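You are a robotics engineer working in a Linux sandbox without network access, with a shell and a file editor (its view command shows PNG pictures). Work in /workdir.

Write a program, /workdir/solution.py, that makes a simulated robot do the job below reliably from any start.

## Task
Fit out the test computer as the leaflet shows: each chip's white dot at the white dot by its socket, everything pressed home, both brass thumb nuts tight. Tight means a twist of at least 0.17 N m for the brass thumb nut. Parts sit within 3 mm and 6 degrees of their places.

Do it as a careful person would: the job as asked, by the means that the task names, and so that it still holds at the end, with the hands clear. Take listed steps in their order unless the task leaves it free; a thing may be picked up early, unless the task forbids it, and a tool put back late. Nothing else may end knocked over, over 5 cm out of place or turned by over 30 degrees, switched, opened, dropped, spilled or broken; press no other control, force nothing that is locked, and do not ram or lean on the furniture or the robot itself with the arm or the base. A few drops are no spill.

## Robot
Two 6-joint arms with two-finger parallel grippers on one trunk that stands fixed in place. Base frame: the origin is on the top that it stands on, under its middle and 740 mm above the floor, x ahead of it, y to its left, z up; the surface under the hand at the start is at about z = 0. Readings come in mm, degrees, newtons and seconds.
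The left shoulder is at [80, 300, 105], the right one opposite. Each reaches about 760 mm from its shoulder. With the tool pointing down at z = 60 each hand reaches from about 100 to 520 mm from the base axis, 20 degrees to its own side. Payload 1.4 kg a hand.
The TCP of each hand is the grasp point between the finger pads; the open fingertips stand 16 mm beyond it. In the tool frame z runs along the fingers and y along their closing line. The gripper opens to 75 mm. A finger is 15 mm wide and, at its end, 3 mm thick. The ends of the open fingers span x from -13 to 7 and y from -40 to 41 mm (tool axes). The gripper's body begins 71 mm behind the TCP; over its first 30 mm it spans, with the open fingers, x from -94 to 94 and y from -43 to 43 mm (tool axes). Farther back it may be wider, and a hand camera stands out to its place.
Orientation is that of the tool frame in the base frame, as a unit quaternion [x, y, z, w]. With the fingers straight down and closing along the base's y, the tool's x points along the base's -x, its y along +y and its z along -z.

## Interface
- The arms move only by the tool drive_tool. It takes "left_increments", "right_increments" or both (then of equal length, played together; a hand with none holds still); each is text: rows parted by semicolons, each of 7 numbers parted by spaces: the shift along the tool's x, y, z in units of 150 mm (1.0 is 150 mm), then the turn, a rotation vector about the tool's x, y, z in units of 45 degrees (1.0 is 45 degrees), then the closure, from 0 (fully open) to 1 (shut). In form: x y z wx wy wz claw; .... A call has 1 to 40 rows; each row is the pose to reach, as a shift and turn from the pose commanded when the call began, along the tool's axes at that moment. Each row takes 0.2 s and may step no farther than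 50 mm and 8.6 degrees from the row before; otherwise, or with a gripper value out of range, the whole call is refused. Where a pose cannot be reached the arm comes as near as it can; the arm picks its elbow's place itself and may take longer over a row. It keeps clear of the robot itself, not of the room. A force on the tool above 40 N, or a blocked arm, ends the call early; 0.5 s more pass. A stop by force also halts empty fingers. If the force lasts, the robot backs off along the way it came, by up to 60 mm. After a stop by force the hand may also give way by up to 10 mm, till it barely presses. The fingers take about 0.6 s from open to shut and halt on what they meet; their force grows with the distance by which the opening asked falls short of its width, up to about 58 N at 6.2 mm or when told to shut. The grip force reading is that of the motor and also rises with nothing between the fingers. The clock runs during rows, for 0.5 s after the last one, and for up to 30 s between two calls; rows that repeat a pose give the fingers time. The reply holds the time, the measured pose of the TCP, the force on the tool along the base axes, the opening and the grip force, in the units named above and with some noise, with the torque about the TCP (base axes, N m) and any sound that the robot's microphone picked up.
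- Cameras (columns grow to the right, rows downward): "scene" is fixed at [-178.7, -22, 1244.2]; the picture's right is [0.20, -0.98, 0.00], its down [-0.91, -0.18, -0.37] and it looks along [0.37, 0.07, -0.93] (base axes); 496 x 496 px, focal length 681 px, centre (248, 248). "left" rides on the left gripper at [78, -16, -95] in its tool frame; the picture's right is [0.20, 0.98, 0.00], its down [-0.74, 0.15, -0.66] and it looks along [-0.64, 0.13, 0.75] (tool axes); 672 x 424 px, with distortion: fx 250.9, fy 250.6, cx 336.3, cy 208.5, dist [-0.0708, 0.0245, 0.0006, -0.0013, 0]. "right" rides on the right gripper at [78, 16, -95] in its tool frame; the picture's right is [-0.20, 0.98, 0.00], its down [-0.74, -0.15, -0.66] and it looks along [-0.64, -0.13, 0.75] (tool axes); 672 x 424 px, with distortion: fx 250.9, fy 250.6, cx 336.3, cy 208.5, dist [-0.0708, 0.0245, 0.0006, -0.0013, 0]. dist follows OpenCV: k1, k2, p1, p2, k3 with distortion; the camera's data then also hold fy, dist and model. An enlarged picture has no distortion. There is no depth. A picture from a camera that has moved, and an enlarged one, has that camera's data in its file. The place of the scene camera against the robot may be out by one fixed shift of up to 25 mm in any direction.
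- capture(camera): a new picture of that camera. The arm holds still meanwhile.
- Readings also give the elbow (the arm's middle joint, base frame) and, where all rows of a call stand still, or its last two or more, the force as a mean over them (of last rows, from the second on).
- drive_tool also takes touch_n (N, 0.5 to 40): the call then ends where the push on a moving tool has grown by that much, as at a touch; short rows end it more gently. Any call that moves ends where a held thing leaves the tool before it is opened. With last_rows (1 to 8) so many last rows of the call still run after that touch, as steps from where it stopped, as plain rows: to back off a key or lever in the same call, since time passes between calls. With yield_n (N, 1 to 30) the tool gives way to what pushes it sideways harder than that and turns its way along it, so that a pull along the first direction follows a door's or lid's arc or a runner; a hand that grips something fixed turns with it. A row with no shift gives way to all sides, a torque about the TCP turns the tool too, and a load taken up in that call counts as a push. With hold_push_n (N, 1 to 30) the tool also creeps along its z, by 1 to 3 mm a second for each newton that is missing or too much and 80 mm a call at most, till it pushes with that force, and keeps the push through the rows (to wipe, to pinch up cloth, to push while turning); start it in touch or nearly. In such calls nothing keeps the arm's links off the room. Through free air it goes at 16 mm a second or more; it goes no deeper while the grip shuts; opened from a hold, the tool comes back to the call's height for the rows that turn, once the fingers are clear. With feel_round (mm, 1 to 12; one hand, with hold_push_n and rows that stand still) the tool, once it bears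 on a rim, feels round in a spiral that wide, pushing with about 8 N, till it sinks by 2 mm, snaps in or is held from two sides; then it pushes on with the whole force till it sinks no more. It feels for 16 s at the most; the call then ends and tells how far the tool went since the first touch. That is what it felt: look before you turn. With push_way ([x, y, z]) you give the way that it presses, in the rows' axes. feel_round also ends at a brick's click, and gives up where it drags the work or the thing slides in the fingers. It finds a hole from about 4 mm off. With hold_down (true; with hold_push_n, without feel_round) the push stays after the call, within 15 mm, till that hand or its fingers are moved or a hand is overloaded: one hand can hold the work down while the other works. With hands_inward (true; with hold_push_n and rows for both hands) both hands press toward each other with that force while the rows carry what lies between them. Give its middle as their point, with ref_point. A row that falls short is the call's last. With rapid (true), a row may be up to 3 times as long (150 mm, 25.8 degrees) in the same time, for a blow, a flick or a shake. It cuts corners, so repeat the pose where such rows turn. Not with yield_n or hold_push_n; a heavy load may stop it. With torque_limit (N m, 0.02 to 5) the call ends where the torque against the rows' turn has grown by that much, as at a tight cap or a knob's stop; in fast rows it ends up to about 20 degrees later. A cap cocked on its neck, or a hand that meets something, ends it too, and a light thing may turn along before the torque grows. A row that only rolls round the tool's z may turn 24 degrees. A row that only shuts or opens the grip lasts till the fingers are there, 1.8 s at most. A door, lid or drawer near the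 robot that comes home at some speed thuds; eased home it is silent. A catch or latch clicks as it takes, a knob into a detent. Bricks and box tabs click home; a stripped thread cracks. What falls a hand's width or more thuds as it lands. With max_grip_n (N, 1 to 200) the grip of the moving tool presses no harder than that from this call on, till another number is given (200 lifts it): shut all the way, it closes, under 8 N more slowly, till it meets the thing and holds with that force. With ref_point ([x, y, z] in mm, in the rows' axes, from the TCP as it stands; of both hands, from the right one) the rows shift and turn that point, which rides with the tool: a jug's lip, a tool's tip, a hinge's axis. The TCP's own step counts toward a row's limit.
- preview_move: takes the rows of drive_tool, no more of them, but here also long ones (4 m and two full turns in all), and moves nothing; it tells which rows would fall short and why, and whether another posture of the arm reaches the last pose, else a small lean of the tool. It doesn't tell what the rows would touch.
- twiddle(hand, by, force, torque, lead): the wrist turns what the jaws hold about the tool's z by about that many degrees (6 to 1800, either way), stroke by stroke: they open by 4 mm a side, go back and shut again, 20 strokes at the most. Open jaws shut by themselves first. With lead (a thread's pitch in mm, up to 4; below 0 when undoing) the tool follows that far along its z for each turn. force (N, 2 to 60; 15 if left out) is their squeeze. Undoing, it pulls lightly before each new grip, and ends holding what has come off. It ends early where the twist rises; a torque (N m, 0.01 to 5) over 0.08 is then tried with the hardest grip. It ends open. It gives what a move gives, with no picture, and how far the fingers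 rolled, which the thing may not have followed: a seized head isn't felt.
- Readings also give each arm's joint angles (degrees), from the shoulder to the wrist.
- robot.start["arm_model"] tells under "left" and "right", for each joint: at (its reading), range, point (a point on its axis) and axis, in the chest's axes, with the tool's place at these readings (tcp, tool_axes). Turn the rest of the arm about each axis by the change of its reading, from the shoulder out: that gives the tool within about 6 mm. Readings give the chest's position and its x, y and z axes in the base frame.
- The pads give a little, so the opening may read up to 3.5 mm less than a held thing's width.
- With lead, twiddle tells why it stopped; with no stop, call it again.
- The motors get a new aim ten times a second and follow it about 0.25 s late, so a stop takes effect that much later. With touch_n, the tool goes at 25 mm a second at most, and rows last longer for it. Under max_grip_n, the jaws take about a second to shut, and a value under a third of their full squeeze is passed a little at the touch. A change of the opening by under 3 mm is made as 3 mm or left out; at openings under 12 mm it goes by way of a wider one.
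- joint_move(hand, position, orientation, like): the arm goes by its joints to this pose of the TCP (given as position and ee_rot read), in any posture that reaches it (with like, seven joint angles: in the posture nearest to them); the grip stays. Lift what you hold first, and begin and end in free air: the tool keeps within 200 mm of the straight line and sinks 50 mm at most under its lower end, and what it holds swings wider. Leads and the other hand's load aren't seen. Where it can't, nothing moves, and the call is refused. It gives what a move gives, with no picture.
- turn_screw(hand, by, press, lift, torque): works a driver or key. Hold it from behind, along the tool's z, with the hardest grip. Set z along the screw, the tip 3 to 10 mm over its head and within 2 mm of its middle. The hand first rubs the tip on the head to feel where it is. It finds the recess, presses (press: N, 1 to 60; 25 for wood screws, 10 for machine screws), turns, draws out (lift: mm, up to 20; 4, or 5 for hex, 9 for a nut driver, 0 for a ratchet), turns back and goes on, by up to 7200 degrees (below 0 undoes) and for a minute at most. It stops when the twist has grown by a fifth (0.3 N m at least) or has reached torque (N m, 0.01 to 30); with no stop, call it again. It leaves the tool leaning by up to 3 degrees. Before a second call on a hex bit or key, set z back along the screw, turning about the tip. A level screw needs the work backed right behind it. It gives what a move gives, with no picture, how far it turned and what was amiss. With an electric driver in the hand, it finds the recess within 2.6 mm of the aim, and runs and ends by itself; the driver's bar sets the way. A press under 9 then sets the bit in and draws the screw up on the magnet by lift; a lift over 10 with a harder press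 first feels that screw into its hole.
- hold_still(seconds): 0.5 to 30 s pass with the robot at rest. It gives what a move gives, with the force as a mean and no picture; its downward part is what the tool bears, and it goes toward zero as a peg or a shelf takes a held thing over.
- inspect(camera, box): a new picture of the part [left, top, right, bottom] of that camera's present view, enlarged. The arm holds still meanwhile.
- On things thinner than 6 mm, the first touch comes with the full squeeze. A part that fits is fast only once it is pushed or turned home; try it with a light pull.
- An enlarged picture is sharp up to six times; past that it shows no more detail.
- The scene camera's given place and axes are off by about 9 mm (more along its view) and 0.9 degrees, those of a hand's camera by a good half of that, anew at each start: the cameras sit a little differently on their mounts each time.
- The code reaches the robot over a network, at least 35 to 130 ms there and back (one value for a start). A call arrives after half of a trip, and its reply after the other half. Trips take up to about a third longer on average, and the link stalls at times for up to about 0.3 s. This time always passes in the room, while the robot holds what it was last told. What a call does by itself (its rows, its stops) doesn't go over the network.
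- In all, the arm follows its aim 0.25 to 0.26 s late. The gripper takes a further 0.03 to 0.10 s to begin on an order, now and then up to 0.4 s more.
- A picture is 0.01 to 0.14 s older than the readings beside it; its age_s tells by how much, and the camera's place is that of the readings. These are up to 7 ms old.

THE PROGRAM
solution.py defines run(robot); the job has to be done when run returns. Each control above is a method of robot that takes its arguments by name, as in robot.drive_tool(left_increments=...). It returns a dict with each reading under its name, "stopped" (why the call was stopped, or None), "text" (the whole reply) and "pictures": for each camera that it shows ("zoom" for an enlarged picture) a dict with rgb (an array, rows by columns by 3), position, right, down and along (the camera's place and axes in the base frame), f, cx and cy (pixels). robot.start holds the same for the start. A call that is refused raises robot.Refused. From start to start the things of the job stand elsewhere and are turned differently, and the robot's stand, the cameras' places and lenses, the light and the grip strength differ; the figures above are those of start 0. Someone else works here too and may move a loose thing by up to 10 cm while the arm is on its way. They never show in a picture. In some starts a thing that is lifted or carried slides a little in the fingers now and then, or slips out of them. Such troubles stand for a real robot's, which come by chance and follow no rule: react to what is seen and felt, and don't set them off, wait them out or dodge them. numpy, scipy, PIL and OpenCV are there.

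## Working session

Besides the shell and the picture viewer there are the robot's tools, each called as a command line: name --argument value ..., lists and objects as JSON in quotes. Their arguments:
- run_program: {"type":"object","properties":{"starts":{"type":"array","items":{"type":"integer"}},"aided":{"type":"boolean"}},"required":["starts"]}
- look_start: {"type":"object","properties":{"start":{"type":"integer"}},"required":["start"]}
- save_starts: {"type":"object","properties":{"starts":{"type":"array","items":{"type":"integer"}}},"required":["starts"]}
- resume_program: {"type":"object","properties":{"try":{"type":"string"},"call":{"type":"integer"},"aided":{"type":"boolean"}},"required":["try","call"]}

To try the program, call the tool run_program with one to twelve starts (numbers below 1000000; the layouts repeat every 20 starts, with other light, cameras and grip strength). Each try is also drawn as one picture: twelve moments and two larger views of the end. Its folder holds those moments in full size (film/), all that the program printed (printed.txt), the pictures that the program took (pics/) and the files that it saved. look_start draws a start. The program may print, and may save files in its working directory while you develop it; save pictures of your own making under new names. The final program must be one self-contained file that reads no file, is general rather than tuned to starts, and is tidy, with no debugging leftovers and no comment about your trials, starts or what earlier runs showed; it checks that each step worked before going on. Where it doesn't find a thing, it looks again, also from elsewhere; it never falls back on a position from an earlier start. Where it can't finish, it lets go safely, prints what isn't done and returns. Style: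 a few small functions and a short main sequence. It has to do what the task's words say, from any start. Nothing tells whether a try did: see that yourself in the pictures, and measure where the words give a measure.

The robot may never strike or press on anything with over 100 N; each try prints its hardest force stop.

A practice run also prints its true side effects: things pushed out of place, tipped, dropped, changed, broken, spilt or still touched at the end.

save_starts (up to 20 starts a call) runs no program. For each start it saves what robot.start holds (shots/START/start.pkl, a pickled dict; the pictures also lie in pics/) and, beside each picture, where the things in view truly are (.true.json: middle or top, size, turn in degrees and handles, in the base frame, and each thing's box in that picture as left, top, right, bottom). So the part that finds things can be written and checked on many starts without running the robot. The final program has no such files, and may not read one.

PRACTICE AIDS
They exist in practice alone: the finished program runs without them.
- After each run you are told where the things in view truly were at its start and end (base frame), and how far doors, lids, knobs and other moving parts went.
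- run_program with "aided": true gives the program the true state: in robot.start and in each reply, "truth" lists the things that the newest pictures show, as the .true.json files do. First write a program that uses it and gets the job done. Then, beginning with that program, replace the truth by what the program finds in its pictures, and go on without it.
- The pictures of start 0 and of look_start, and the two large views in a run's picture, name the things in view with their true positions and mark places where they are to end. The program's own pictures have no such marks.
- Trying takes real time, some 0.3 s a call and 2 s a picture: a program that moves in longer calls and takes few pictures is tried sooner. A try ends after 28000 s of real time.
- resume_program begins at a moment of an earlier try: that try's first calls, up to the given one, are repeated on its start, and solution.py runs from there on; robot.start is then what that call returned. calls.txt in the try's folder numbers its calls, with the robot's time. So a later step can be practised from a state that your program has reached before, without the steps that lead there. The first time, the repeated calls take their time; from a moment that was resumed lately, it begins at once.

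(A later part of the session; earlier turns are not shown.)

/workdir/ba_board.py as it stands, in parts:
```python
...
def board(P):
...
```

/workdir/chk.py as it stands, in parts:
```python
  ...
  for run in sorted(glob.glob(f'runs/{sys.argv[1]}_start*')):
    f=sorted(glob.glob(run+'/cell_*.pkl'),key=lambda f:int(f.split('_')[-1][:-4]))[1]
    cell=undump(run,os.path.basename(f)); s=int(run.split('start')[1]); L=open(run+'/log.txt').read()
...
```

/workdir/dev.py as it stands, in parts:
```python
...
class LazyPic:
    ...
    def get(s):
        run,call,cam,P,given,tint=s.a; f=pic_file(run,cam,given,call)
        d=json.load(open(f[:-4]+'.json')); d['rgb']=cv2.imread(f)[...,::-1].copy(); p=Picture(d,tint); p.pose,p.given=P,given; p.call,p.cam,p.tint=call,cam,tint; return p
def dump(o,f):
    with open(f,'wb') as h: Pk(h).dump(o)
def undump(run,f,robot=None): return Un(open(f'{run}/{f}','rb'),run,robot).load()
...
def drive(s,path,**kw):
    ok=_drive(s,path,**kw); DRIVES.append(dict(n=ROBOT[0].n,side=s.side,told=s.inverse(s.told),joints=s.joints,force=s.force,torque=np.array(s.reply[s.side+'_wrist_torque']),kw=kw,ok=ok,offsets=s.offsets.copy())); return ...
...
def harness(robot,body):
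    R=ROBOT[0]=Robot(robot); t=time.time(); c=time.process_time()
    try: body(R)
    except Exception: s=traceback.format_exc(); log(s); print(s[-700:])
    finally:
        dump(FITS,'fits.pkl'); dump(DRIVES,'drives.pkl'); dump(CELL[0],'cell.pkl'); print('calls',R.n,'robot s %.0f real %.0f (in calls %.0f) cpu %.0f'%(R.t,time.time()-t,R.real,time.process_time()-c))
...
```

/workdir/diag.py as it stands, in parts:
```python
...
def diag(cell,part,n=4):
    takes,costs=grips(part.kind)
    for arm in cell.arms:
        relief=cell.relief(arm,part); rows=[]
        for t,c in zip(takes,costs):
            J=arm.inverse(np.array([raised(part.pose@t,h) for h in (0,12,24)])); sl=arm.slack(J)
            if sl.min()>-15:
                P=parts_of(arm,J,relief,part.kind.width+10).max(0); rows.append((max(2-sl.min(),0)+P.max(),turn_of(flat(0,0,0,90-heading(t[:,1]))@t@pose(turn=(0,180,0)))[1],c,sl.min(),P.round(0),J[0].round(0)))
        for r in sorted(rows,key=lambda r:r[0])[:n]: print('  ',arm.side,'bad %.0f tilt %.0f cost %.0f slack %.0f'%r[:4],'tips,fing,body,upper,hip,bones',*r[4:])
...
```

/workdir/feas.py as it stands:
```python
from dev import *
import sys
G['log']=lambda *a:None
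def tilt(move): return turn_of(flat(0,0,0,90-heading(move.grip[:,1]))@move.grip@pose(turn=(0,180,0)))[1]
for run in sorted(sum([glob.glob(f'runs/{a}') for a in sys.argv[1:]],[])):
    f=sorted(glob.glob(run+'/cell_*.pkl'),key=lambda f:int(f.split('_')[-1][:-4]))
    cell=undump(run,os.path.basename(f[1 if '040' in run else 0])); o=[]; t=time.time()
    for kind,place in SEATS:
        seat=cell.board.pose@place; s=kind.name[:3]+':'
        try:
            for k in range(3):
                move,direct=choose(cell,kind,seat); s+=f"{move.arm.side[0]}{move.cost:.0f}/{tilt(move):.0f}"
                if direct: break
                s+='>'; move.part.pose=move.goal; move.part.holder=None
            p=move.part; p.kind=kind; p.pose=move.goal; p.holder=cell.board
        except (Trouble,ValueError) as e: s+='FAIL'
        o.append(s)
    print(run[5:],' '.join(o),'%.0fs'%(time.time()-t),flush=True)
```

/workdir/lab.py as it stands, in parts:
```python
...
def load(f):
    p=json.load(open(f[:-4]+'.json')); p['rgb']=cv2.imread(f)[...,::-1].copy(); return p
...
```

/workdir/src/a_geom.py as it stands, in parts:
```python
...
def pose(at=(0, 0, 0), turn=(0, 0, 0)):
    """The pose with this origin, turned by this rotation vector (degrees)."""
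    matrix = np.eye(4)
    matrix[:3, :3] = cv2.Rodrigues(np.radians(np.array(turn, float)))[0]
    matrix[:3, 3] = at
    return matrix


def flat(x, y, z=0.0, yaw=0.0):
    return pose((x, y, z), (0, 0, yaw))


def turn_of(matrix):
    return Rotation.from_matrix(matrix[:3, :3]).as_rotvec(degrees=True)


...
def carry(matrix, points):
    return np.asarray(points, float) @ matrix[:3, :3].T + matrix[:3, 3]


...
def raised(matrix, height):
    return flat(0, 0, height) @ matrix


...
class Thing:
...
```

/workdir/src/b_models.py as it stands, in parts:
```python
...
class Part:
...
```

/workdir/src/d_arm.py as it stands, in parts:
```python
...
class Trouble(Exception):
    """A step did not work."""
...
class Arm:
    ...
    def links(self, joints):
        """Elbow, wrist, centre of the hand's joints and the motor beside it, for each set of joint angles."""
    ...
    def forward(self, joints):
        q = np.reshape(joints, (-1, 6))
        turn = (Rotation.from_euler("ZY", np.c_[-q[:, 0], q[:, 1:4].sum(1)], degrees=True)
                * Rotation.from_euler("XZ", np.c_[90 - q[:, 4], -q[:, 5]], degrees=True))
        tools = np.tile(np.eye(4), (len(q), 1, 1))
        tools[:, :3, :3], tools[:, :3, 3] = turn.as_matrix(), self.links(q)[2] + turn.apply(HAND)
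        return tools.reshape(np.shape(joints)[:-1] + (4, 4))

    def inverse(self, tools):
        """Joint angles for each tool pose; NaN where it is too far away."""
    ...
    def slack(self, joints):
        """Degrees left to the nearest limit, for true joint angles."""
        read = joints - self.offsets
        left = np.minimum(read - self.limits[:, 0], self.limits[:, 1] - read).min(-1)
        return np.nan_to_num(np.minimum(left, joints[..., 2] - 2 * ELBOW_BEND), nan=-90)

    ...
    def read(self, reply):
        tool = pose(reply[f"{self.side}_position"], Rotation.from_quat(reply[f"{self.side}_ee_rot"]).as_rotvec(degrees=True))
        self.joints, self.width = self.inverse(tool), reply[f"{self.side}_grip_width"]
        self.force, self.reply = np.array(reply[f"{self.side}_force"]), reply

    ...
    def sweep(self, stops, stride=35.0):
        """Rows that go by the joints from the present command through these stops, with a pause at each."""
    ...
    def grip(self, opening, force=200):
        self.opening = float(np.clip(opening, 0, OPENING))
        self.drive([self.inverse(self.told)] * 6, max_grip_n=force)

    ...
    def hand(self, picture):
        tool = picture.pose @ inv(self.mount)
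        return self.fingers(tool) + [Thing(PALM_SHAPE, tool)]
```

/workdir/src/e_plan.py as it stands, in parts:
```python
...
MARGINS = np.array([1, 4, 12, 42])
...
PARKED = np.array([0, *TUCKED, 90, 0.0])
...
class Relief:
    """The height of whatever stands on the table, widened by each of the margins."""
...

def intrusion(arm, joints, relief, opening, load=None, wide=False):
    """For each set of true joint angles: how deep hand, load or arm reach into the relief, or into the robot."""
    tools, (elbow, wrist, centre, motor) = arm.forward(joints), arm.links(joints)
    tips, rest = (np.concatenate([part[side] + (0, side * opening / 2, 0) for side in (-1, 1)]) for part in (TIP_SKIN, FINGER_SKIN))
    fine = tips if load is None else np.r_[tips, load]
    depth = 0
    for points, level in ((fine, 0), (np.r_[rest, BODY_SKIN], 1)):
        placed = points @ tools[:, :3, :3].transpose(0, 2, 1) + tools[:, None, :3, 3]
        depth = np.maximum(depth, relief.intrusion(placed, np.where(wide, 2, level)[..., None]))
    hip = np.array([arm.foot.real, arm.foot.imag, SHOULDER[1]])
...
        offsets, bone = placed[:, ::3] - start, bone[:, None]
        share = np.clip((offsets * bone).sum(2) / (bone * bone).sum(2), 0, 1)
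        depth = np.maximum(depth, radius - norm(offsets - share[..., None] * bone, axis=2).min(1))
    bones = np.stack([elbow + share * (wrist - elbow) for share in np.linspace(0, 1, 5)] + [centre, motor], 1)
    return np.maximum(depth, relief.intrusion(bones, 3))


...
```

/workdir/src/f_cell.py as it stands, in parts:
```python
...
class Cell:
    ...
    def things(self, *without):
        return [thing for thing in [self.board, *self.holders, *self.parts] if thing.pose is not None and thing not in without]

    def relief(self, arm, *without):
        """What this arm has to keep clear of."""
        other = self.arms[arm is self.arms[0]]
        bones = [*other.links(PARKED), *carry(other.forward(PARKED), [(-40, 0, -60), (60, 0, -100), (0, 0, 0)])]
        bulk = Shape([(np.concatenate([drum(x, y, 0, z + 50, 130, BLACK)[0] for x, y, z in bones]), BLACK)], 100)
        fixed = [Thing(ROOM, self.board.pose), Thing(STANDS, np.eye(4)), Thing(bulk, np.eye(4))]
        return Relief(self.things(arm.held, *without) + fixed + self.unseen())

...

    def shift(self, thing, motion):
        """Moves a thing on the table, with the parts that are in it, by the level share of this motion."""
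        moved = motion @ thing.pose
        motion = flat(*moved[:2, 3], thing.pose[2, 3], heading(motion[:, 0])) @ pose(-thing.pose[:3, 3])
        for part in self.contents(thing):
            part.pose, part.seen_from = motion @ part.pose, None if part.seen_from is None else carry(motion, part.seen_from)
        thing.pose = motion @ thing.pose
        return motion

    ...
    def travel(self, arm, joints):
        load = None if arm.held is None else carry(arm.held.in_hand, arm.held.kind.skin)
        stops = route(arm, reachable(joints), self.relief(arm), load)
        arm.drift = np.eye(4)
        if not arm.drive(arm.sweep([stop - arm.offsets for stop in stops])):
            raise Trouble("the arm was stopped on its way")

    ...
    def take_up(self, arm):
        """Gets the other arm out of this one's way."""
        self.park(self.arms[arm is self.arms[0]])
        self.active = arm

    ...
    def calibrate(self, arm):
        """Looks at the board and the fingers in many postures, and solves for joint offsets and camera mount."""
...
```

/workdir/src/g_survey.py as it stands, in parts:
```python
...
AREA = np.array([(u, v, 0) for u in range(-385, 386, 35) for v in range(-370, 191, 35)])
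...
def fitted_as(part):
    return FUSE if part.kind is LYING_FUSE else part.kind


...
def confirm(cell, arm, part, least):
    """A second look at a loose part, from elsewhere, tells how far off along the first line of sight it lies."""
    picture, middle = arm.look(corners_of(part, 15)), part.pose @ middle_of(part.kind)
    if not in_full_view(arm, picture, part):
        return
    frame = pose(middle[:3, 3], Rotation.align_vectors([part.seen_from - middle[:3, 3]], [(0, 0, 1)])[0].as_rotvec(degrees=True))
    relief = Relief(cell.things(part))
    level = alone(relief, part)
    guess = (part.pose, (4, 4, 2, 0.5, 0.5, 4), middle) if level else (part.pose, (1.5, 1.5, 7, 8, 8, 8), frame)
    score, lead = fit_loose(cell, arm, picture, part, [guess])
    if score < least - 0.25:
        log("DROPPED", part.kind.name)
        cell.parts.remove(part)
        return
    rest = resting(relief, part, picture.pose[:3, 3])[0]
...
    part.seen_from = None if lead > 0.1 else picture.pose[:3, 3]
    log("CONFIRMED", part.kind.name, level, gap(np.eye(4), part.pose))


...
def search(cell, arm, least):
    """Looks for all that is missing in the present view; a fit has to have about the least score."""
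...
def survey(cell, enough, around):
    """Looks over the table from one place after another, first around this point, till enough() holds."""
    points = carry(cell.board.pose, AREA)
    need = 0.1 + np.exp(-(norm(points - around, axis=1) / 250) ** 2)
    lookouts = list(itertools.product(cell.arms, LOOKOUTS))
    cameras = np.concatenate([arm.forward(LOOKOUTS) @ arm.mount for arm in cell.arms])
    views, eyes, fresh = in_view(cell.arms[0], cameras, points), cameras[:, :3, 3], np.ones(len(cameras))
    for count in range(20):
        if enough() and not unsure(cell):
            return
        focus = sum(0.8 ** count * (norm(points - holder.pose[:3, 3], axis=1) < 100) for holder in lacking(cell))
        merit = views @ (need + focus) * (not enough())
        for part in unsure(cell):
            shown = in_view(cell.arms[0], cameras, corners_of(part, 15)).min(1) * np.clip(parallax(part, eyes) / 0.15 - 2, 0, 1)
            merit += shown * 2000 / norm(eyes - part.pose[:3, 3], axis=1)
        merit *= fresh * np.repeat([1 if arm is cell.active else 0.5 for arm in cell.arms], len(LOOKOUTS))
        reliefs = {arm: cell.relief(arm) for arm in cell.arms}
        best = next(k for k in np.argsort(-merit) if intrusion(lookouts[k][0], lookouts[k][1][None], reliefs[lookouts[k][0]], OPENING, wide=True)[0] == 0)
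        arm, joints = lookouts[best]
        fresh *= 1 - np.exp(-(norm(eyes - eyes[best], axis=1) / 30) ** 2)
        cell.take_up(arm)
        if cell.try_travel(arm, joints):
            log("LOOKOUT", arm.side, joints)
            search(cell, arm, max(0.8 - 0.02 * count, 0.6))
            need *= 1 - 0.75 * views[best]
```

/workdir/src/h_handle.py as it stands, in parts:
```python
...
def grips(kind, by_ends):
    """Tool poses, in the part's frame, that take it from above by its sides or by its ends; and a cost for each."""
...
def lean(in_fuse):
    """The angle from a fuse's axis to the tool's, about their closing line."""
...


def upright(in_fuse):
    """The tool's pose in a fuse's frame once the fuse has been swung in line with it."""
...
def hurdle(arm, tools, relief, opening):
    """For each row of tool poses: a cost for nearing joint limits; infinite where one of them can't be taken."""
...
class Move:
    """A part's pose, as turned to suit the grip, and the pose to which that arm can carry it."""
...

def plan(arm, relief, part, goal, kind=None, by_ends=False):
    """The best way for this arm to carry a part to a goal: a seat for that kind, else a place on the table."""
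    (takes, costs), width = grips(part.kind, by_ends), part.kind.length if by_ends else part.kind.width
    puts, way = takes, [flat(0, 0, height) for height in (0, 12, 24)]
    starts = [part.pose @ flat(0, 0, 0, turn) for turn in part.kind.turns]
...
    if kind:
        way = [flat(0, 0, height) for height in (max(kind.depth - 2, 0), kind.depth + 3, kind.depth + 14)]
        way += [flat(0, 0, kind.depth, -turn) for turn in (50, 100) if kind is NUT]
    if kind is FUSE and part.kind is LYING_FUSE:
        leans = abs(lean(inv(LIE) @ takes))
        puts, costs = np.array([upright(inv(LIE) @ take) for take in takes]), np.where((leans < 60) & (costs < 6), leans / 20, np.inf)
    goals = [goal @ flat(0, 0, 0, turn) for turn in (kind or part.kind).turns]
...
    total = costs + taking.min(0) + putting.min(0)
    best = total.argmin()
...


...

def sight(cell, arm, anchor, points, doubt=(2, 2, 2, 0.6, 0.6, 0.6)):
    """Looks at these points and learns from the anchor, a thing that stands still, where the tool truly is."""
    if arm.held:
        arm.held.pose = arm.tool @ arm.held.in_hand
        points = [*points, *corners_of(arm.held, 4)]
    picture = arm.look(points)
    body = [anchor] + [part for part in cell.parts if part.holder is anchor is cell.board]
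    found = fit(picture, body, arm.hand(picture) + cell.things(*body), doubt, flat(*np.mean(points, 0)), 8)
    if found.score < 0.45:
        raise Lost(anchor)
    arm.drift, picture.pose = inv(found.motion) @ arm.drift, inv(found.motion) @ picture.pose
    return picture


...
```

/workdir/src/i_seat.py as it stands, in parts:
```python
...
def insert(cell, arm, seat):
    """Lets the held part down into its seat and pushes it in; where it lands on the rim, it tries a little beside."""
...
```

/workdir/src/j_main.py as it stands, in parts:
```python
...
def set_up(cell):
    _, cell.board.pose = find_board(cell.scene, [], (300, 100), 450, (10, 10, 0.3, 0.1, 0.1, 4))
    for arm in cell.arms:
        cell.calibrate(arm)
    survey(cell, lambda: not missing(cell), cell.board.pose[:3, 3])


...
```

```bash
cd /workdir; sed -i 's/\[:-4\]))\[1\]/[:-4]))[1 if "040" in run else 0]/' chk.py; python chk.py 041 | cut -c1-260; (python feas.py '040_start[0178]' '040_start1[24]' '041_start[2345]' > f1.txt 2>&1 & python feas.py '041_start9' '041_start1?' > f2.txt 2>&1; wait; cat f1.txt f2.txt | sed 's#/-0##g')
```

```text
10 cell_105.pkl views 6 4  | fuse xy 5 z -8.6 yaw 1 tilt 13/22
11 cell_103.pkl views 4 7  | fuse xy 5 z -0.4 yaw -0 tilt 1/0
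13 cell_106.pkl views 2 9 
15 cell_97.pkl views 6 4  | ROM xy 3 z -0.7 yaw -0 tilt 0/0
16 cell_129.pkl views 0 20  | memory module xy 3 z -0.3 yaw 1 tilt 2/2 | memory module xy 3 z -0.3 yaw 1 tilt 2/2 | clamp bar xy 5 z 0.0 yaw 0 tilt 1/0 | fuse xy 4 z -0.5 yaw 1 tilt 4/0 | fuse xy 5 z -0.7 yaw 1 tilt 0/0 | heat sink xy 4 z 0.6 yaw 0 tilt 1/0
17 cell_112.pkl views 9 7  | memory module xy 4 z -0.3 yaw 0 tilt 2/2 | memory module xy 3 z -0.3 yaw 0 tilt 2/2 | memory module xy 3 z -0.3 yaw 0 tilt 2/2 | ROM xy 4 z -0.7 yaw -1 tilt 0/0 | ROM xy 3 z -0.7 yaw -0 tilt 0/0 | video chip xy 3 z -0.7 yaw -0 tilt
19 cell_117.pkl views 6 5  | fuse xy 3 z -0.6 yaw 0 tilt 0/0
2 cell_104.pkl views 5 7  | fuse xy 0 z -1.6 yaw -2 tilt 3/0
3 cell_101.pkl views 7 2 
4 cell_112.pkl views 3 11 
5 cell_120.pkl views 0 17  | clock chip xy 2 z 5.1 yaw 0 tilt 1/0
9 cell_101.pkl views 1 10  | memory module xy 28 z -0.3 yaw 1 tilt 2/2 | fuse xy 273 z -0.7 yaw 156 tilt 1/0 | fuse xy 2 z -2.6 yaw 0 tilt 6/0
040_start0 pro:l3/-30 vid:l1 ROM:l1 ROM:l1 clo:l2/-10>l1 fus:l4/30 fus:FAIL hea:l1 mem:r1 mem:r1 mem:r1 mem:r1 red:r4/-30 yel:r3/-20 blu:r3/-20 cla:l2/-10 thu:l4/-30 thu:r4/-30 9s
040_start1 pro:l1 vid:l1 ROM:l1 ROM:l1 clo:l1 fus:l7/-30>l3/30 fus:l4>l3/-46 hea:l13/-30 mem:l1 mem:l1 mem:l1 mem:l1 red:l1 yel:l1 blu:l1 cla:l1 thu:l1 thu:l1 10s
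040_start12 pro:l3/-30 vid:l1 ROM:l1 ROM:l1 clo:l1 fus:l5/-10>l3/30 fus:l9/-38>l4/-30 hea:l4/-30>l1 mem:r1 mem:r1 mem:r1 mem:r1 red:r4/-30 yel:r4/-20 blu:r3/-20 cla:l2/-10 thu:l5/-38 thu:r4/-38 11s
040_start14 pro:l1 vid:l1 ROM:l1 ROM:l1 clo:l7 fus:l7/-30>l3/30 fus:l5/10>l3/-38 hea:l3/-10 mem:l1 mem:l1 mem:l1 mem:l1 red:l1 yel:l1 blu:l1 cla:l3 thu:l2 thu:l1 11s
040_start7 pro:l3/-30 vid:l1 ROM:l1 ROM:l1 clo:l6/20 fus:r3/-38 fus:l7/30>r3/-30 hea:l1 mem:r1 mem:r1 mem:r1 mem:r1 red:r4/-30 yel:r3/-20 blu:r3/-20 cla:l3/-10 thu:l4/-30 thu:r3/-20 11s
040_start8 pro:l1 vid:l1 ROM:l1 ROM:l3/10 clo:l7 fus:l6/10>l4/30 fus:l8/-38>l3/-46 hea:l1 mem:l1 mem:l1 mem:l1 mem:l1 red:l2/-10 yel:l3/-20 blu:l3/-10 cla:l2/-10 thu:l2/-10 thu:l2 15s
041_start2 pro:l1 vid:l1 ROM:l1 ROM:l1 clo:l1 fus:l7/-30>l3/30 fus:l10>l3/-38 hea:l1 mem:l1 mem:l1 mem:l1 mem:l1 red:l2/-10 yel:l3/-20 blu:l2/-10 cla:l2 thu:l2/-10 thu:l2 11s
041_start3 pro:l1 vid:l1 ROM:l1 ROM:l1 clo:l1 fus:l4>l3/30 fus:FAIL hea:l1 mem:l1 mem:l1 mem:l1 mem:l1 red:l1 yel:l1 blu:l1 cla:l2/-10 thu:l2 thu:l1 8s
041_start4 pro:l3/20 vid:l1 ROM:l1 ROM:l1 clo:l1 fus:l5/-10>l3/30 fus:l11/30>l3/-30 hea:l2/-10>l1 mem:r1 mem:r1 mem:r1 mem:r1 red:r4/-30 yel:r3/-20 blu:r3/-20 cla:l4/-38 thu:l4/-30 thu:r3/-20 11s
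041_start5 pro:l3/10 vid:l1 ROM:l1 ROM:l2/-10 clo:l1 fus:l4/30 fus:l8/-30>l3/-38 hea:l1 mem:r1 mem:r1 mem:r1 mem:r1 red:r4/-30 yel:r3/-20 blu:r3/-20 cla:l3/-20 thu:l4/-30 thu:r3/-20 8s
041_start10 pro:l1 vid:l1 ROM:l2 ROM:l1 clo:l1 fus:l8/-38>l4/30 fus:FAIL hea:l10/20 mem:l1 mem:l1 mem:l1 mem:l1 red:l1 yel:l1 blu:l1 cla:l2 thu:l2/-10 thu:l1 9s
041_start11 pro:l1 vid:l1 ROM:l1 ROM:l3/10 clo:l2/10 fus:l4>l4/30 fus:FAIL hea:l3/-10 mem:l1 mem:l1 mem:l1 mem:l1 red:l2/-10 yel:l3/-20 blu:l3/-10 cla:l3/-20 thu:l1 thu:l1 10s
041_start13 pro:l3/10 vid:l1 ROM:l1 ROM:l1 clo:l1 fus:r3/-46 fus:l3/-46 hea:l1 mem:r1 mem:r1 mem:r1 mem:r2/10 red:r3/-20 yel:r3/-20 blu:r3/-20 cla:l2/-10 thu:l4/-30 thu:r3/-20 8s
041_start15 pro:l1 vid:l1 ROM:l2/-10 ROM:l2/-20 clo:l1 fus:l5/-10>l3/30 fus:l6/-20>l3/-46 hea:FAIL mem:l1 mem:l1 mem:l1 mem:l1 red:l1 yel:l1 blu:l1 cla:l1 thu:l1 thu:l1 10s
041_start16 pro:l3/-30 vid:l1 ROM:l1 ROM:l2 clo:l1 fus:r10/-30>l6/30 fus:l13/10>l3/-46 hea:l2/-20 mem:r1 mem:r1 mem:r1 mem:r1 red:r4/-30 yel:FAIL blu:r3/-20 cla:l3/-20 thu:l4/-30 thu:r4/-30 10s
041_start17 pro:l1 vid:l1 ROM:l1 ROM:l9/10 clo:l1 fus:l3/30 fus:l3/-38 hea:l1 mem:l1 mem:l1 mem:l1 mem:l1 red:l2/-10 yel:l2/-10 blu:l2/-10 cla:l1 thu:l2 thu:l4/-30 7s
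041_start19 pro:l2/10 vid:l1 ROM:l1 ROM:l2 clo:l1 fus:FAIL fus:FAIL hea:l1 mem:l1 mem:l1 mem:l1 mem:l1 red:l1 yel:l1 blu:l1 cla:l1 thu:l1 thu:l1 32s
041_start9 pro:l3/-30 vid:l1 ROM:l1 ROM:l2/-10 clo:l1 fus:FAIL fus:FAIL hea:l1 mem:r1 mem:r1 mem:r1 mem:r2/10 red:r3/-20 yel:r3/-20 blu:r3/-20 cla:l3/-10 thu:l4/-30 thu:r3/-20 8s
```

```bash
cd /workdir; cp solution.py old/sol_setup.py; cat > solution.py <<'EOF'
import sys; sys.path.insert(0,'/workdir')
from dev import *
def body(robot):
    arm=Arm(robot,'left'); q0=np.array([0,10,100,65,90,0.]); arm.drive(arm.sweep([q0])); rng=np.random.default_rng(1); D=[]
    while len(D)<450:
        bearing=rng.uniform(-130,50) if rng.random()<.3 else rng.uniform(-50,40); yaw=rng.uniform(-115,115); tilt=rng.choice([0,0,-10,10,20,-20,30,30,-30,38,45]); z=rng.choice([16,16,20,35,40,60,80])
        d=np.exp(1j*np.radians(bearing)); rs=np.arange(232,60,-5.)
        T=np.array([flat((arm.foot+r*d).real,(arm.foot+r*d).imag,z,bearing+yaw)@pose(turn=(0,180+tilt,0)) for r in rs]); Q=arm.inverse(T); ok=arm.slack(Q)>1
        if ok.sum()<8: continue
        i=np.flatnonzero(ok); i=i[i-i[0]==np.arange(len(i))]; T,Q=T[i],Q[i]
        S=inv(arm.told)@np.concatenate([arm.forward(np.linspace(q0,Q[0],5)[1:-1]),T])
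        op=rng.choice([0.55,0.55,0.9])
        o=robot.r.preview_move(left_increments=';'.join(' '.join('%.5f'%v for v in np.r_[s[:3,3]/150,turn_of(s)/45,op]) for s in S)); D.append((Q,op,(bearing,yaw,tilt,z),rs[i],o['text']))
        if len(D)%50==0: pickle.dump(D,open('D.pkl','wb'))
def run(robot): harness(robot,body)
EOF
```

```text
(no output)
```

run_program --starts '[19]'

```text
start 19: the program ran to its end; ended at 58 s after 451 calls; force stops 0; side effects: pc base is still touched; picture: runs/042_start19/film.png
truly, at the start (base frame, mm): card clamp bar middle [427.0, 225.0, 4.0], turned -14.0 degrees; processor chip middle [73.0, 457.0, 16.0], turned -88.0 degrees; video chip middle [162.0, 500.0, 16.0], turned 92.0 degrees; test rom chip middle [71.0, 531.0, 16.0], turned 92.0 degrees; test rom chip middle [116.0, 525.0, 16.0], turned -88.0 degrees; clock chip middle [118.0, 457.0, 18.0], turned -88.0 degrees; heat sink middle [304.0, 540.0, 6.0], turned -97.0 degrees; blade fuse middle [372.0, 481.0, 3.0], turned -97.0 degrees; blade fuse middle [110.0, 624.0, 3.0], turned -1.0 degrees; memory module middle [124.0, 62.0, 20.0], turned -100.0 degrees; memory module middle [152.0, 57.0, 20.0], turned -100.0 degrees; memory module middle [179.0, 52.0, 20.0], turned -100.0 degrees; memory module middle [207.0, 47.0, 20.0], turned -100.0 degrees; blue plug-in card middle [276.0, 36.0, 41.0], turned -100.0 degrees; yellow plug-in card middle [309.0, 30.0, 41.0], turned -100.0 degrees; red plug-in card middle [242.0, 41.0, 41.0], turned -100.0 degrees
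truly, at the end (base frame, mm): card clamp bar middle [427.0, 225.0, 4.0], turned -14.0 degrees; processor chip middle [73.0, 457.0, 16.0], turned -88.0 degrees; video chip middle [162.0, 500.0, 16.0], turned 92.0 degrees; test rom chip middle [71.0, 531.0, 16.0], turned 92.0 degrees; test rom chip middle [116.0, 525.0, 16.0], turned -88.0 degrees; clock chip middle [118.0, 457.0, 18.0], turned -88.0 degrees; heat sink middle [304.0, 540.0, 6.0], turned -97.0 degrees; blade fuse middle [372.0, 481.0, 3.0], turned -97.0 degrees; blade fuse middle [110.0, 624.0, 3.0], turned -1.0 degrees; memory module middle [124.0, 62.0, 20.0], turned -100.0 degrees; memory module middle [152.0, 57.0, 20.0], turned -100.0 degrees; memory module middle [179.0, 52.0, 20.0], turned -100.0 degrees; memory module middle [207.0, 47.0, 20.0], turned -100.0 degrees; blue plug-in card middle [276.0, 36.0, 41.0], turned -100.0 degrees; yellow plug-in card middle [309.0, 30.0, 41.0], turned -100.0 degrees; red plug-in card middle [242.0, 41.0, 41.0], turned -100.0 degrees
calls 1 robot s 1 real 73 (in calls 0) cpu 3
```

```bash
cd /workdir; cat > t31.py <<'EOF'
from dev import *
import re
D=pickle.load(open('runs/042_start19/D.pkl','rb'))
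cell=undump('runs/040_start0','cell_67.pkl'); arm=cell.arms[0]
for d in D[:3]: print(d[2],d[4][:420])
B=[];F=[]
for Q,op,par,rs,t in D:
    m=re.search(r'rows? (\d+)',t)
    if 'every row' in t: F.append((Q[-1],op,par,rs[-1])); continue
    k=int(m.group(1))-4
    if k>0 and "robot's body" in t.split(';')[0]: B.append(((Q[k]+Q[k-1])/2,op,par,rs[k]+2.5))
print(len(B),len(F))
pickle.dump((B,F),open('BF.pkl','wb'))
for tilt in (-20,0,10,20,30,38,45):
    L=sorted([(round(p[1]),p[3],int(r),round(p[0])) for q,op,p,r in B if p[2]==tilt]); print(tilt,' '.join('%d/z%d:%d(b%d)'%l for l in L[::max(1,len(L)//22)]))
EOF
python t31.py
```

```text
(35.54173266933418, -81.84328907448423, np.int64(38), np.int64(80)) left hand would fall short: row 29, 30, 31, 32, 33, 34, 35, 36, 37, 38 (row 29: the arm would meet the robot's body; short by 5.0 mm and 0.0 degrees; no clear posture reaches the last pose from here)
(24.493233443839756, -20.8841986350929, np.int64(10), np.int64(40)) left hand would fall short: row 24, 25, 26, 27, 28, 29, 30, 31, 32, 33, 34, 35, 36, 37, 38 (row 24: the arm would meet the robot's body; short by 7.0 mm and 0.0 degrees; no clear posture reaches the last pose from here)
(5.632359561465194, 8.772962040433995, np.int64(-30), np.int64(20)) left hand would fall short: row 13, 14, 15, 16, 17, 18, 19, 20, 21, 22, 23, 24, 25, 26, 27, 28, 29, 30, 31, 32, 33, 34, 35, 36, 37, 38 (row 13: the arm would meet the robot's body; short by 8.0 mm and 0.0 degrees; no clear posture reaches the last pose from here)
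410 5
-20 -109/z35:134(b-34) -106/z35:134(b9) -103/z80:119(b21) -100/z80:119(b-37) -85/z35:129(b18) -68/z20:129(b-12) -67/z80:124(b-10) -66/z16:129(b-42) -63/z40:134(b-27) -59/z60:129(b29) -57/z16:124(b7) -57/z16:124(b11) -50/z16:119(b25) -37/z80:119(b-60) -29/z60:164(b-26) -29/z80:154(b-29) -24/z16:189(b-34) -23/z60:179(b44) -4/z60:194(b1) -2/z40:199(b-1) 0/z16:194(b6) 2/z16:194(b-41) 5/z20:189(b12) 8/z16:184(b-28) 16/z35:159(b-45) 25/z80:89(b24) 36/z80:99(b30) 41/z60:114(b26) 42/z35:119(b-46) 42/z40:119(b36) 49/z16:119(b23) 52/z20:124(b37) 56/z80:119(b21) 57/z60:129(b-18) 64/z80:124(b-31) 67/z80:124(b-38) 86/z16:129(b5) 89/z35:129(b24) 98/z60:124(b33) 104/z16:129(b38) 108/z60:124(b-41)
0 -109/z16:134(b-12) -101/z20:149(b-41) -92/z35:129(b-27) -85/z20:124(b2) -82/z60:124(b18) -80/z35:129(b35) -74/z16:119(b25) -66/z16:159(b-66) -61/z60:119(b18) -55/z16:109(b40) -44/z60:109(b47) -38/z40:134(b26) -29/z60:139(b-35) -24/z80:119(b0) -11/z80:129(b-33) -3/z35:159(b37) 3/z35:149(b-14) 18/z20:124(b-81) 26/z60:79(b20) 32/z16:99(b-45) 43/z20:94(b-45) 58/z60:114(b43) 69/z16:119(b-37) 76/z60:124(b-12) 83/z20:129(b27) 90/z80:119(b22) 113/z35:139(b-49)
10 -98/z80:114(b-35) -88/z16:119(b20) -87/z16:119(b-12) -85/z20:119(b28) -85/z40:124(b16) -84/z20:119(b0) -83/z60:124(b36) -78/z35:124(b-8) -56/z16:109(b-28) -51/z40:104(b8) -37/z16:134(b26) -35/z60:114(b7) -33/z80:99(b25) -30/z16:139(b-13) -27/z20:139(b8) -26/z20:139(b-9) -21/z40:134(b24) -11/z40:139(b-29) -3/z16:144(b-34) 12/z80:74(b-17) 13/z60:99(b-27) 21/z80:69(b-45) 23/z35:89(b-30) 24/z16:99(b-33) 26/z20:89(b-35) 35/z20:69(b2) 42/z16:74(b6) 48/z80:94(b3) 62/z80:109(b-38) 63/z16:124(b37) 75/z60:119(b-45) 75/z60:149(b-79) 75/z80:114(b-17) 84/z80:114(b-17) 96/z16:124(b-3) 103/z16:134(b-48) 103/z40:134(b-48) 104/z16:129(b-46) 114/z20:139(b-3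)
20 -107/z20:124(b32) -98/z16:119(b42) -95/z35:154(b-45) -65/z35:104(b23) -60/z40:99(b36) -45/z40:124(b-49) -33/z35:119(b5) -15/z80:99(b8) -8/z20:124(b-20) -3/z35:114(b-13) 2/z16:119(b7) 3/z35:109(b-22) 10/z80:74(b37) 22/z16:94(b36) 24/z40:74(b-1) 28/z80:74(b37) 31/z60:69(b2) 49/z16:74(b5) 66/z16:104(b20) 71/z16:104(b-39) 100/z80:119(b25) 112/z40:139(b-32)
30 -115/z35:169(b-20) -108/z60:129(b1) -94/z40:149(b-46) -85/z35:114(b-5) -72/z60:104(b14) -68/z80:99(b-2) -52/z20:104(b-8) -23/z16:104(b36) -17/z60:94(b-5) -8/z60:94(b-8) 9/z80:69(b12) 10/z80:69(b21) 38/z16:64(b-26) 47/z60:79(b-6) 54/z16:64(b-39) 55/z80:94(b1) 66/z16:84(b2) 78/z16:94(b-9) 88/z80:114(b-83) 89/z80:114(b22) 96/z60:124(b-12) 101/z35:124(b-19) 109/z60:144(b21)
38 -113/z60:174(b-25) -107/z20:114(b32) -102/z20:119(b2) -92/z40:114(b24) -82/z80:109(b36) -77/z16:144(b-44) -76/z80:104(b-10) -71/z35:94(b21) -71/z60:99(b21) -66/z60:94(b8) -62/z35:94(b36) -56/z60:114(b-42) -47/z60:89(b21) -33/z20:89(b-3) -30/z16:94(b-4) -30/z20:109(b-42) -30/z60:84(b-23) -25/z60:89(b48) -20/z40:89(b-5) -16/z80:84(b9) -12/z40:89(b-17) -10/z20:104(b-62) -3/z60:79(b-18) -1/z35:94(b-40) 0/z16:84(b-26) 0/z35:79(b31) 8/z16:84(b-54) 18/z20:74(b-45) 18/z80:69(b-70) 21/z16:69(b-12) 24/z16:69(b-9) 25/z35:64(b-29) 35/z40:84(b22) 38/z60:74(b8) 53/z60:84(b-40) 109/z40:134(b0) 114/z20:134(b4)
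45 -114/z16:139(b-11) -106/z80:154(b-22) -103/z40:139(b-11) -90/z16:129(b-21) -90/z80:114(b19) -81/z80:109(b28) -73/z16:94(b36) -73/z20:144(b-47) -63/z80:94(b-24) -52/z35:134(b-57) -51/z16:89(b8) -38/z35:89(b-26) -17/z80:79(b9) -16/z35:79(b11) -13/z16:84(b-36) 7/z60:74(b20) 18/z40:99(b32) 22/z40:109(b39) 31/z40:84(b24) 34/z60:69(b-31) 36/z35:79(b21) 43/z40:74(b-15) 51/z16:74(b-73) 54/z16:64(b-15) 58/z40:84(b-15) 79/z40:94(b-23) 93/z16:94(b-29) 96/z35:114(b-39) 96/z40:119(b4) 104/z20:164(b40) 111/z60:154(b-73)
```

```bash
cd /workdir; cat > t32.py <<'EOF'
from dev import *
B,F=pickle.load(open('BF.pkl','rb'))
cell=undump('runs/040_start0','cell_67.pkl'); arm=cell.arms[0]
Q=np.array([b[0] for b in B]); T=arm.forward(Q); L=arm.links(Q); hip=np.array([arm.foot.real,arm.foot.imag,0])
sw=-np.radians(Q[:,0]); rad=np.c_[np.cos(sw),np.sin(sw),0*sw]; sh=hip+20*rad+(0,0,105)
def seg(P,a,b):
    o=P-a[:,None]; d=(b-a)[:,None]; s=np.clip((o*d).sum(2)/(d*d).sum(2),0,1); return norm(o-s[...,None]*d,axis=2)
def dist(v,detail=False):
    S=v[10:].reshape(-1,4); P=S[:,:3]@T[:,:3,:3].transpose(0,2,1)+T[:,None,:3,3]
    o=abs(P-hip-(v[0],0,0))-(v[1],v[2],v[3]); d1=norm(np.maximum(o,0),axis=2)+np.minimum(o.max(2),0)
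    one=np.ones((len(Q),1))
    d2=seg(P,hip*one,hip*one+(0,0,v[4]))-v[5]
    d3=seg(P,sh,L[0])-v[6]
    o=abs(P-hip)-(v[7],v[8],v[9]); d4=norm(np.maximum(o,0),axis=2)+np.minimum(o.max(2),0)
    D=np.stack([d1,d2,d3,d4],2)-S[None,:,3:]
    return D if detail else D.min((1,2))
best=None; rng=np.random.default_rng(0)
v0=np.r_[0,40,40,60,110,45,40,36,100,10, 86,-16,-108,30, -85,0,-75,25, -44,0,-120,40, 0,20,5,12, 0,-20,5,12, -40,35,-70,25, -40,-35,-70,25]
for k in range(14):
    s=v0+rng.normal(size=len(v0))*(k>0)*7
    r=least_squares(lambda v:np.r_[dist(v),(v-v0)*0.05],s,loss='soft_l1',f_scale=2,max_nfev=60)
    if best is None or r.cost<best.cost: best=r
v=best.x; d=dist(v); print(best.cost,np.percentile(d,[1,5,25,50,75,95,99])); print(v[:10].round(0)); print(v[10:].reshape(-1,4).round(0))
D=dist(v,True); k=D.reshape(len(Q),-1).argmin(1); print(np.bincount(k,minlength=D[0].size).reshape(D[0].shape))
EOF
python t32.py
```

```text
1073.0517921311769 [-7.38 -4.51 -1.36 -0.14  1.92  5.21 10.83]
[ -8.  31.  89.  65. 110.  23.  35.  86. 117.  10.]
[[  84.  -20. -132.   27.]
 [ -92.   -0.  -16.   17.]
 [ -44.   -0. -120.   40.]
 [   2.   45.  -14.   19.]
 [   0.  -50.   -4.   10.]
 [ -12.   46.  -64.   33.]
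 [  -9.  -35.  -59.   41.]]
[[  4   0 121   0]
 [  0   0   0  13]
 [  0   0   0   0]
 [ 19   0  16  27]
 [  4   0   3  46]
 [  5   0  73   0]
 [  7   0  71   1]]
```

```bash
cd /workdir; python - <<'EOF'
def sub(f,a,b,n=1):
    s=open(f).read(); assert s.count(a)>=1,(f,a); open(f,'w').write(s.replace(a,b) if n==0 else s.replace(a,b,n))
f='src/e_plan.py'
sub(f,'''    hip = np.array([arm.foot.real, arm.foot.imag, SHOULDER[1]])
    for start, bone, radius in ((hip, elbow - hip, 50), (hip, np.array([[0, 0, -SHOULDER[1]]]), 78)):
        offsets, bone = placed[:, ::3] - start, bone[:, None]
        share = np.clip((offsets * bone).sum(2) / (bone * bone).sum(2), 0, 1)
        depth = np.maximum(depth, radius - norm(offsets - share[..., None] * bone, axis=2).min(1))
    bones = np.stack([elbow + share * (wrist - elbow) for share in np.linspace(0, 1, 5)] + [centre, motor], 1)
    return np.maximum(depth, relief.intrusion(bones, 3))
''','''    hand, bones = placed[:, ::3], np.stack([*np.linspace(elbow, wrist, 5), centre, motor], 1)
    foot, hip = np.array([(arm.foot.real, arm.foot.imag, z) for z in (0, SHOULDER[1])])
    depths = [depth, relief.intrusion(bones, 3), 78 - distance(hand, foot, hip), 50 - distance(hand, hip, elbow[:, None])]
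    other = np.array([foot, hip, *arm.links(PARKED)[:3], *carry(arm.forward(PARKED), [(40, 0, -100), (0, 0, 0)])]) * (1, -1, 1)
    for a, b in zip(other, other[1:]):
        depths += [78 - distance(hand[:, ::4], a, b), 120 - distance(bones, a, b)]
    return np.max(depths, 0)
''')
sub(f,'''def intrusion(arm, joints, relief, opening, load=None, wide=False):
    """For each set of true joint angles: how deep hand, load or arm reach into the relief, or into the robot."""
''','''def distance(points, a, b):
    """From the nearest of each set of points to the line from a to b."""
    share = np.clip(((points - a) * (b - a)).sum(-1) / ((b - a) ** 2).sum(-1), 0, 1)
    return norm(points - a - share[..., None] * (b - a), axis=-1).min(-1)


def intrusion(arm, joints, relief, opening, load=None, wide=False):
    """For each set of true joint angles: how deep hand, load or arm reach into the relief, or into the room
    that is kept round this arm's base and round the other arm, which is parked."""
''')
f='src/f_cell.py'
s=open(f).read(); a=s.index('    def relief(self, arm, *without):'); b=s.index('    def shift(self')
s=s[:a]+'''    def relief(self, *without):
        """What the arms have to keep clear of, with room for tray and rack as long as they have not been found."""
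        fixed = [Thing(ROOM, self.board.pose), Thing(STANDS, np.eye(4))] + [Thing(CLUTTER, self.board.pose)] * (len(self.holders) < 2)
        return Relief(self.things(self.active.held, *without) + fixed)

'''+s[b:]
s=s.replace('self.relief(arm)','self.relief()'); open(f,'w').write(s)
f='src/g_survey.py'
sub(f,"[1 if arm is cell.active else 0.5 for arm in cell.arms]","(1, 0.7) if cell.active.side == \"right\" else (1, 0.4)")
sub(f,'''        reliefs = {arm: cell.relief(arm) for arm in cell.arms}
        best = next(k for k in np.argsort(-merit) if intrusion(lookouts[k][0], lookouts[k][1][None], reliefs[lookouts[k][0]], OPENING, wide=True)[0] == 0)
''','''        relief = cell.relief()
        best = next(k for k in np.argsort(-merit) if intrusion(lookouts[k][0], lookouts[k][1][None], relief, OPENING, wide=True)[0] == 0)
''')
sub(f,"    part.pose = rest if level or norm(gap(rest, part.pose)) < 2.5 else part.pose\n","    part.pose = rest if level or part.pose[2, 3] - rest[2, 3] < 2.5 else part.pose\n")
f='src/j_main.py'
sub(f,"    for arm in cell.arms:\n        cell.calibrate(arm)\n","    for arm in cell.arms:\n        cell.calibrate(arm)\n    cell.take_up(cell.arms[0])\n")
sub('src/i_seat.py','cell.relief(arm)','cell.relief()')
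f='src/h_handle.py'
s=open(f).read(); a=s.index('def plan(arm'); b=s.index('def sight(cell')
s=s[:a]+'''def plan(arm, relief, part, goal, kind=None, skew=0):
    """The best way for this arm to carry a part to a goal: a seat for that kind, else a place on the table.

    The pads may close at a skew to the part's sides; they then turn it till its sides or its ends lie against them."""
    by_ends, middle = skew > 45, flat(*part.kind.middle)
    (puts, costs), way = grips(part.kind, by_ends), [flat(0, 0, height) for height in (0, 12, 24)]
    takes = middle @ flat(0, 0, 0, skew - 90 * by_ends) @ inv(middle) @ puts
    width = abs(flat(0, 0, 0, skew)[:2, 1]) @ (part.kind.length, part.kind.width)
    if width > OPENING - 15:
        costs = costs + np.inf
    starts = [part.pose @ flat(0, 0, 0, turn) for turn in part.kind.turns]
    taking = np.array([hurdle(arm, np.array(way) @ start @ takes[:, None], relief, width + 10) for start in starts])
    if kind:
        way = [flat(0, 0, height) for height in (max(kind.depth - 2, 0), kind.depth + 3, kind.depth + 14)]
        way += [flat(0, 0, kind.depth, -turn) for turn in (50, 100) if kind is NUT]
    if kind is FUSE and part.kind is LYING_FUSE:
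        leans = abs(lean(inv(LIE) @ takes))
        puts, costs = np.array([upright(inv(LIE) @ take) for take in takes]), np.where((leans < 60) & (costs < 6), leans / 20, np.inf)
    goals = [goal @ flat(0, 0, 0, turn) for turn in (kind or part.kind).turns]
    putting = np.array([hurdle(arm, end @ np.array(way) @ puts[:, None], relief, width + 6) for end in goals])
    total = costs + taking.min(0) + putting.min(0) + 3 * by_ends + abs(skew - 90 * by_ends) / 5
    best = total.argmin()
    return Move(total[best], arm, part, starts[taking[:, best].argmin()], takes[best], width, goals[putting[:, best].argmin()])


def cheapest(moves):
    return min(moves, key=lambda move: move.cost)


def free_places(cell, *arms):
    """Places on the table with room round them, those that suit these arms best first."""
    points = carry(cell.board.pose, AREA)
    points = points[(cell.relief().intrusion(points[:, None], 3) < MARGINS[3] + 1) & (points[:, 0] > 100)]
    stretch = np.max([abs(abs(points[:, 0] + 1j * points[:, 1] - arm.foot) - 340) for arm in arms], 0)
    return points[np.argsort(stretch)]


def relay(cell, part, relief, kind, seat):
    """A move that takes a part to a place on the table from which it can get to its seat, if there is one."""
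    lifts = [(plan(arm, relief, part, raised(part.pose, 12), None, skew).cost, skew, arm)
             for arm in cell.arms for skew in ((0,) if kind is NUT else (0, 90, -25, 25, 65, 115))]
    for cost, skew, first in sorted(lifts, key=lambda lift: lift[0])[:4]:
        for second in cell.arms if np.isfinite(cost) else []:
            for place in free_places(cell, first, second)[:6]:
                options = [plan(first, relief, part, flat(*place, yaw), None, skew) for yaw in range(0, 360 // len(part.kind.turns), 30)]
                for there in options:
                    if np.isfinite(there.cost):
                        there.cost += plan(second, relief, Part(part.kind, there.goal), seat, kind).cost
                if np.isfinite(cheapest(options).cost):
                    return cheapest(options)


def choose(cell, kind, seat):
    """The move that brings a part of this kind nearer to its seat, and whether it brings it all the way."""
    reliefs = {part: cell.relief(part) for part in cell.parts if fitted_as(part) is kind and part.holder is not cell.board}
    moves = [plan(arm, relief, part, seat, kind) for arm in cell.arms for part, relief in reliefs.items()]
    if moves and np.isfinite(cheapest(moves).cost):
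        return cheapest(moves), True
    for part, relief in reliefs.items() if kind not in (MEMORY, *CARDS) else []:
        if move := relay(cell, part, relief, kind, seat):
            return move, False
    raise Trouble(f"no {kind.name} lies where it can be taken")


'''+s[b:]
open(f,'w').write(s)
sub('diag.py','cell.relief(arm,part)','cell.relief(part)')
sub('feas.py',"o=[]; t=time.time()","o=[]; t=time.time(); cell.active=cell.arms[0]")
sub('feas.py',"{tilt(move):.0f}","{tilt(move):.0f}{'*' if abs(move.grip[1,1])<.99 else ''}")
sub('feas.py',"for kind,place in SEATS:","for kind,place in SEATS[:int(os.environ.get('N',18))]:")
EOF
(N=8 python feas.py '040_start[0178]' '040_start1[24]' '041_start[2345]' > f1.txt 2>&1 & N=8 python feas.py '041_start9' '041_start1?' > f2.txt 2>&1; wait; cat f1.txt f2.txt | sed 's#/-0##g')
```

```text
040_start0 pro:l3/-30 vid:l1 ROM:l1 ROM:l1 clo:r3/-20 fus:l4/30 fus:FAIL hea:l1 2s
040_start1 pro:l1 vid:l1 ROM:l1 ROM:l1 clo:l1 fus:l9/-10*>l3/30 fus:l3/-38 hea:l13/-30 3s
040_start12 pro:l3/-30 vid:l1 ROM:l1 ROM:l1 clo:l1 fus:l10/-10*>l3/30 fus:l4/-30 hea:l4/-30>l1 7s
040_start14 pro:l1 vid:l1 ROM:l1 ROM:l1 clo:l7 fus:l6/10>l4/30 fus:l3/-30 hea:l3/-10 6s
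040_start7 pro:l3/-30 vid:l1 ROM:l1 ROM:l1 clo:l6/20 fus:r3/-38 fus:l7/30>r3/-30 hea:l1 7s
040_start8 pro:l1 vid:l1 ROM:l1 ROM:l3/10 clo:l7 fus:l6/10>l4/30 fus:l11/-38*>l3/-46 hea:l1 35s
041_start2 pro:l1 vid:l1 ROM:l1 ROM:l1 clo:l1 fus:l7/-30>l3/30 fus:l10>l3/-38 hea:l1 7s
041_start3 pro:l1 vid:l1 ROM:l1 ROM:l1 clo:l1 fus:l4>l3/30 fus:FAIL hea:l1 3s
041_start4 pro:l3/20 vid:l1 ROM:l1 ROM:l1 clo:l1 fus:l9/30>r4/-30 fus:l5/-10>l3/-30 hea:l5/-10*>l1 10s
041_start5 pro:l3/10 vid:l1 ROM:l1 ROM:l2/-10 clo:l1 fus:l4/30 fus:l8/-30>l3/-38 hea:l1 3s
041_start10 pro:l1 vid:l1 ROM:l2 ROM:l1 clo:l1 fus:l8/-38>l4/30 fus:FAIL hea:l10/20 3s
041_start11 pro:l1 vid:l1 ROM:l1 ROM:l3/10 clo:l2/10 fus:l4>l4/30 fus:FAIL hea:l3/-10 4s
041_start13 pro:l3/10 vid:l1 ROM:l1 ROM:l1 clo:l1 fus:r3/-46 fus:l3/-46 hea:l1 2s
041_start15 pro:l1 vid:l1 ROM:l2/-10 ROM:l2/-20 clo:l1 fus:l10/-20*>l3/30 fus:l3/-38 hea:FAIL 3s
041_start16 pro:l3/-30 vid:l1 ROM:l1 ROM:l2 clo:l1 fus:r10/-30>l6/30 fus:l13/10>l3/-46 hea:l2/-20 7s
041_start17 pro:l1 vid:l1 ROM:l1 ROM:l9/10 clo:l1 fus:l3/30 fus:l3/-38 hea:l1 2s
041_start19 pro:l2/10 vid:l1 ROM:l1 ROM:l2 clo:l1 fus:FAIL fus:FAIL hea:l1 81s
041_start9 pro:l3/-30 vid:l1 ROM:l1 ROM:l2/-10 clo:l1 fus:FAIL fus:FAIL hea:l1 3s
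```

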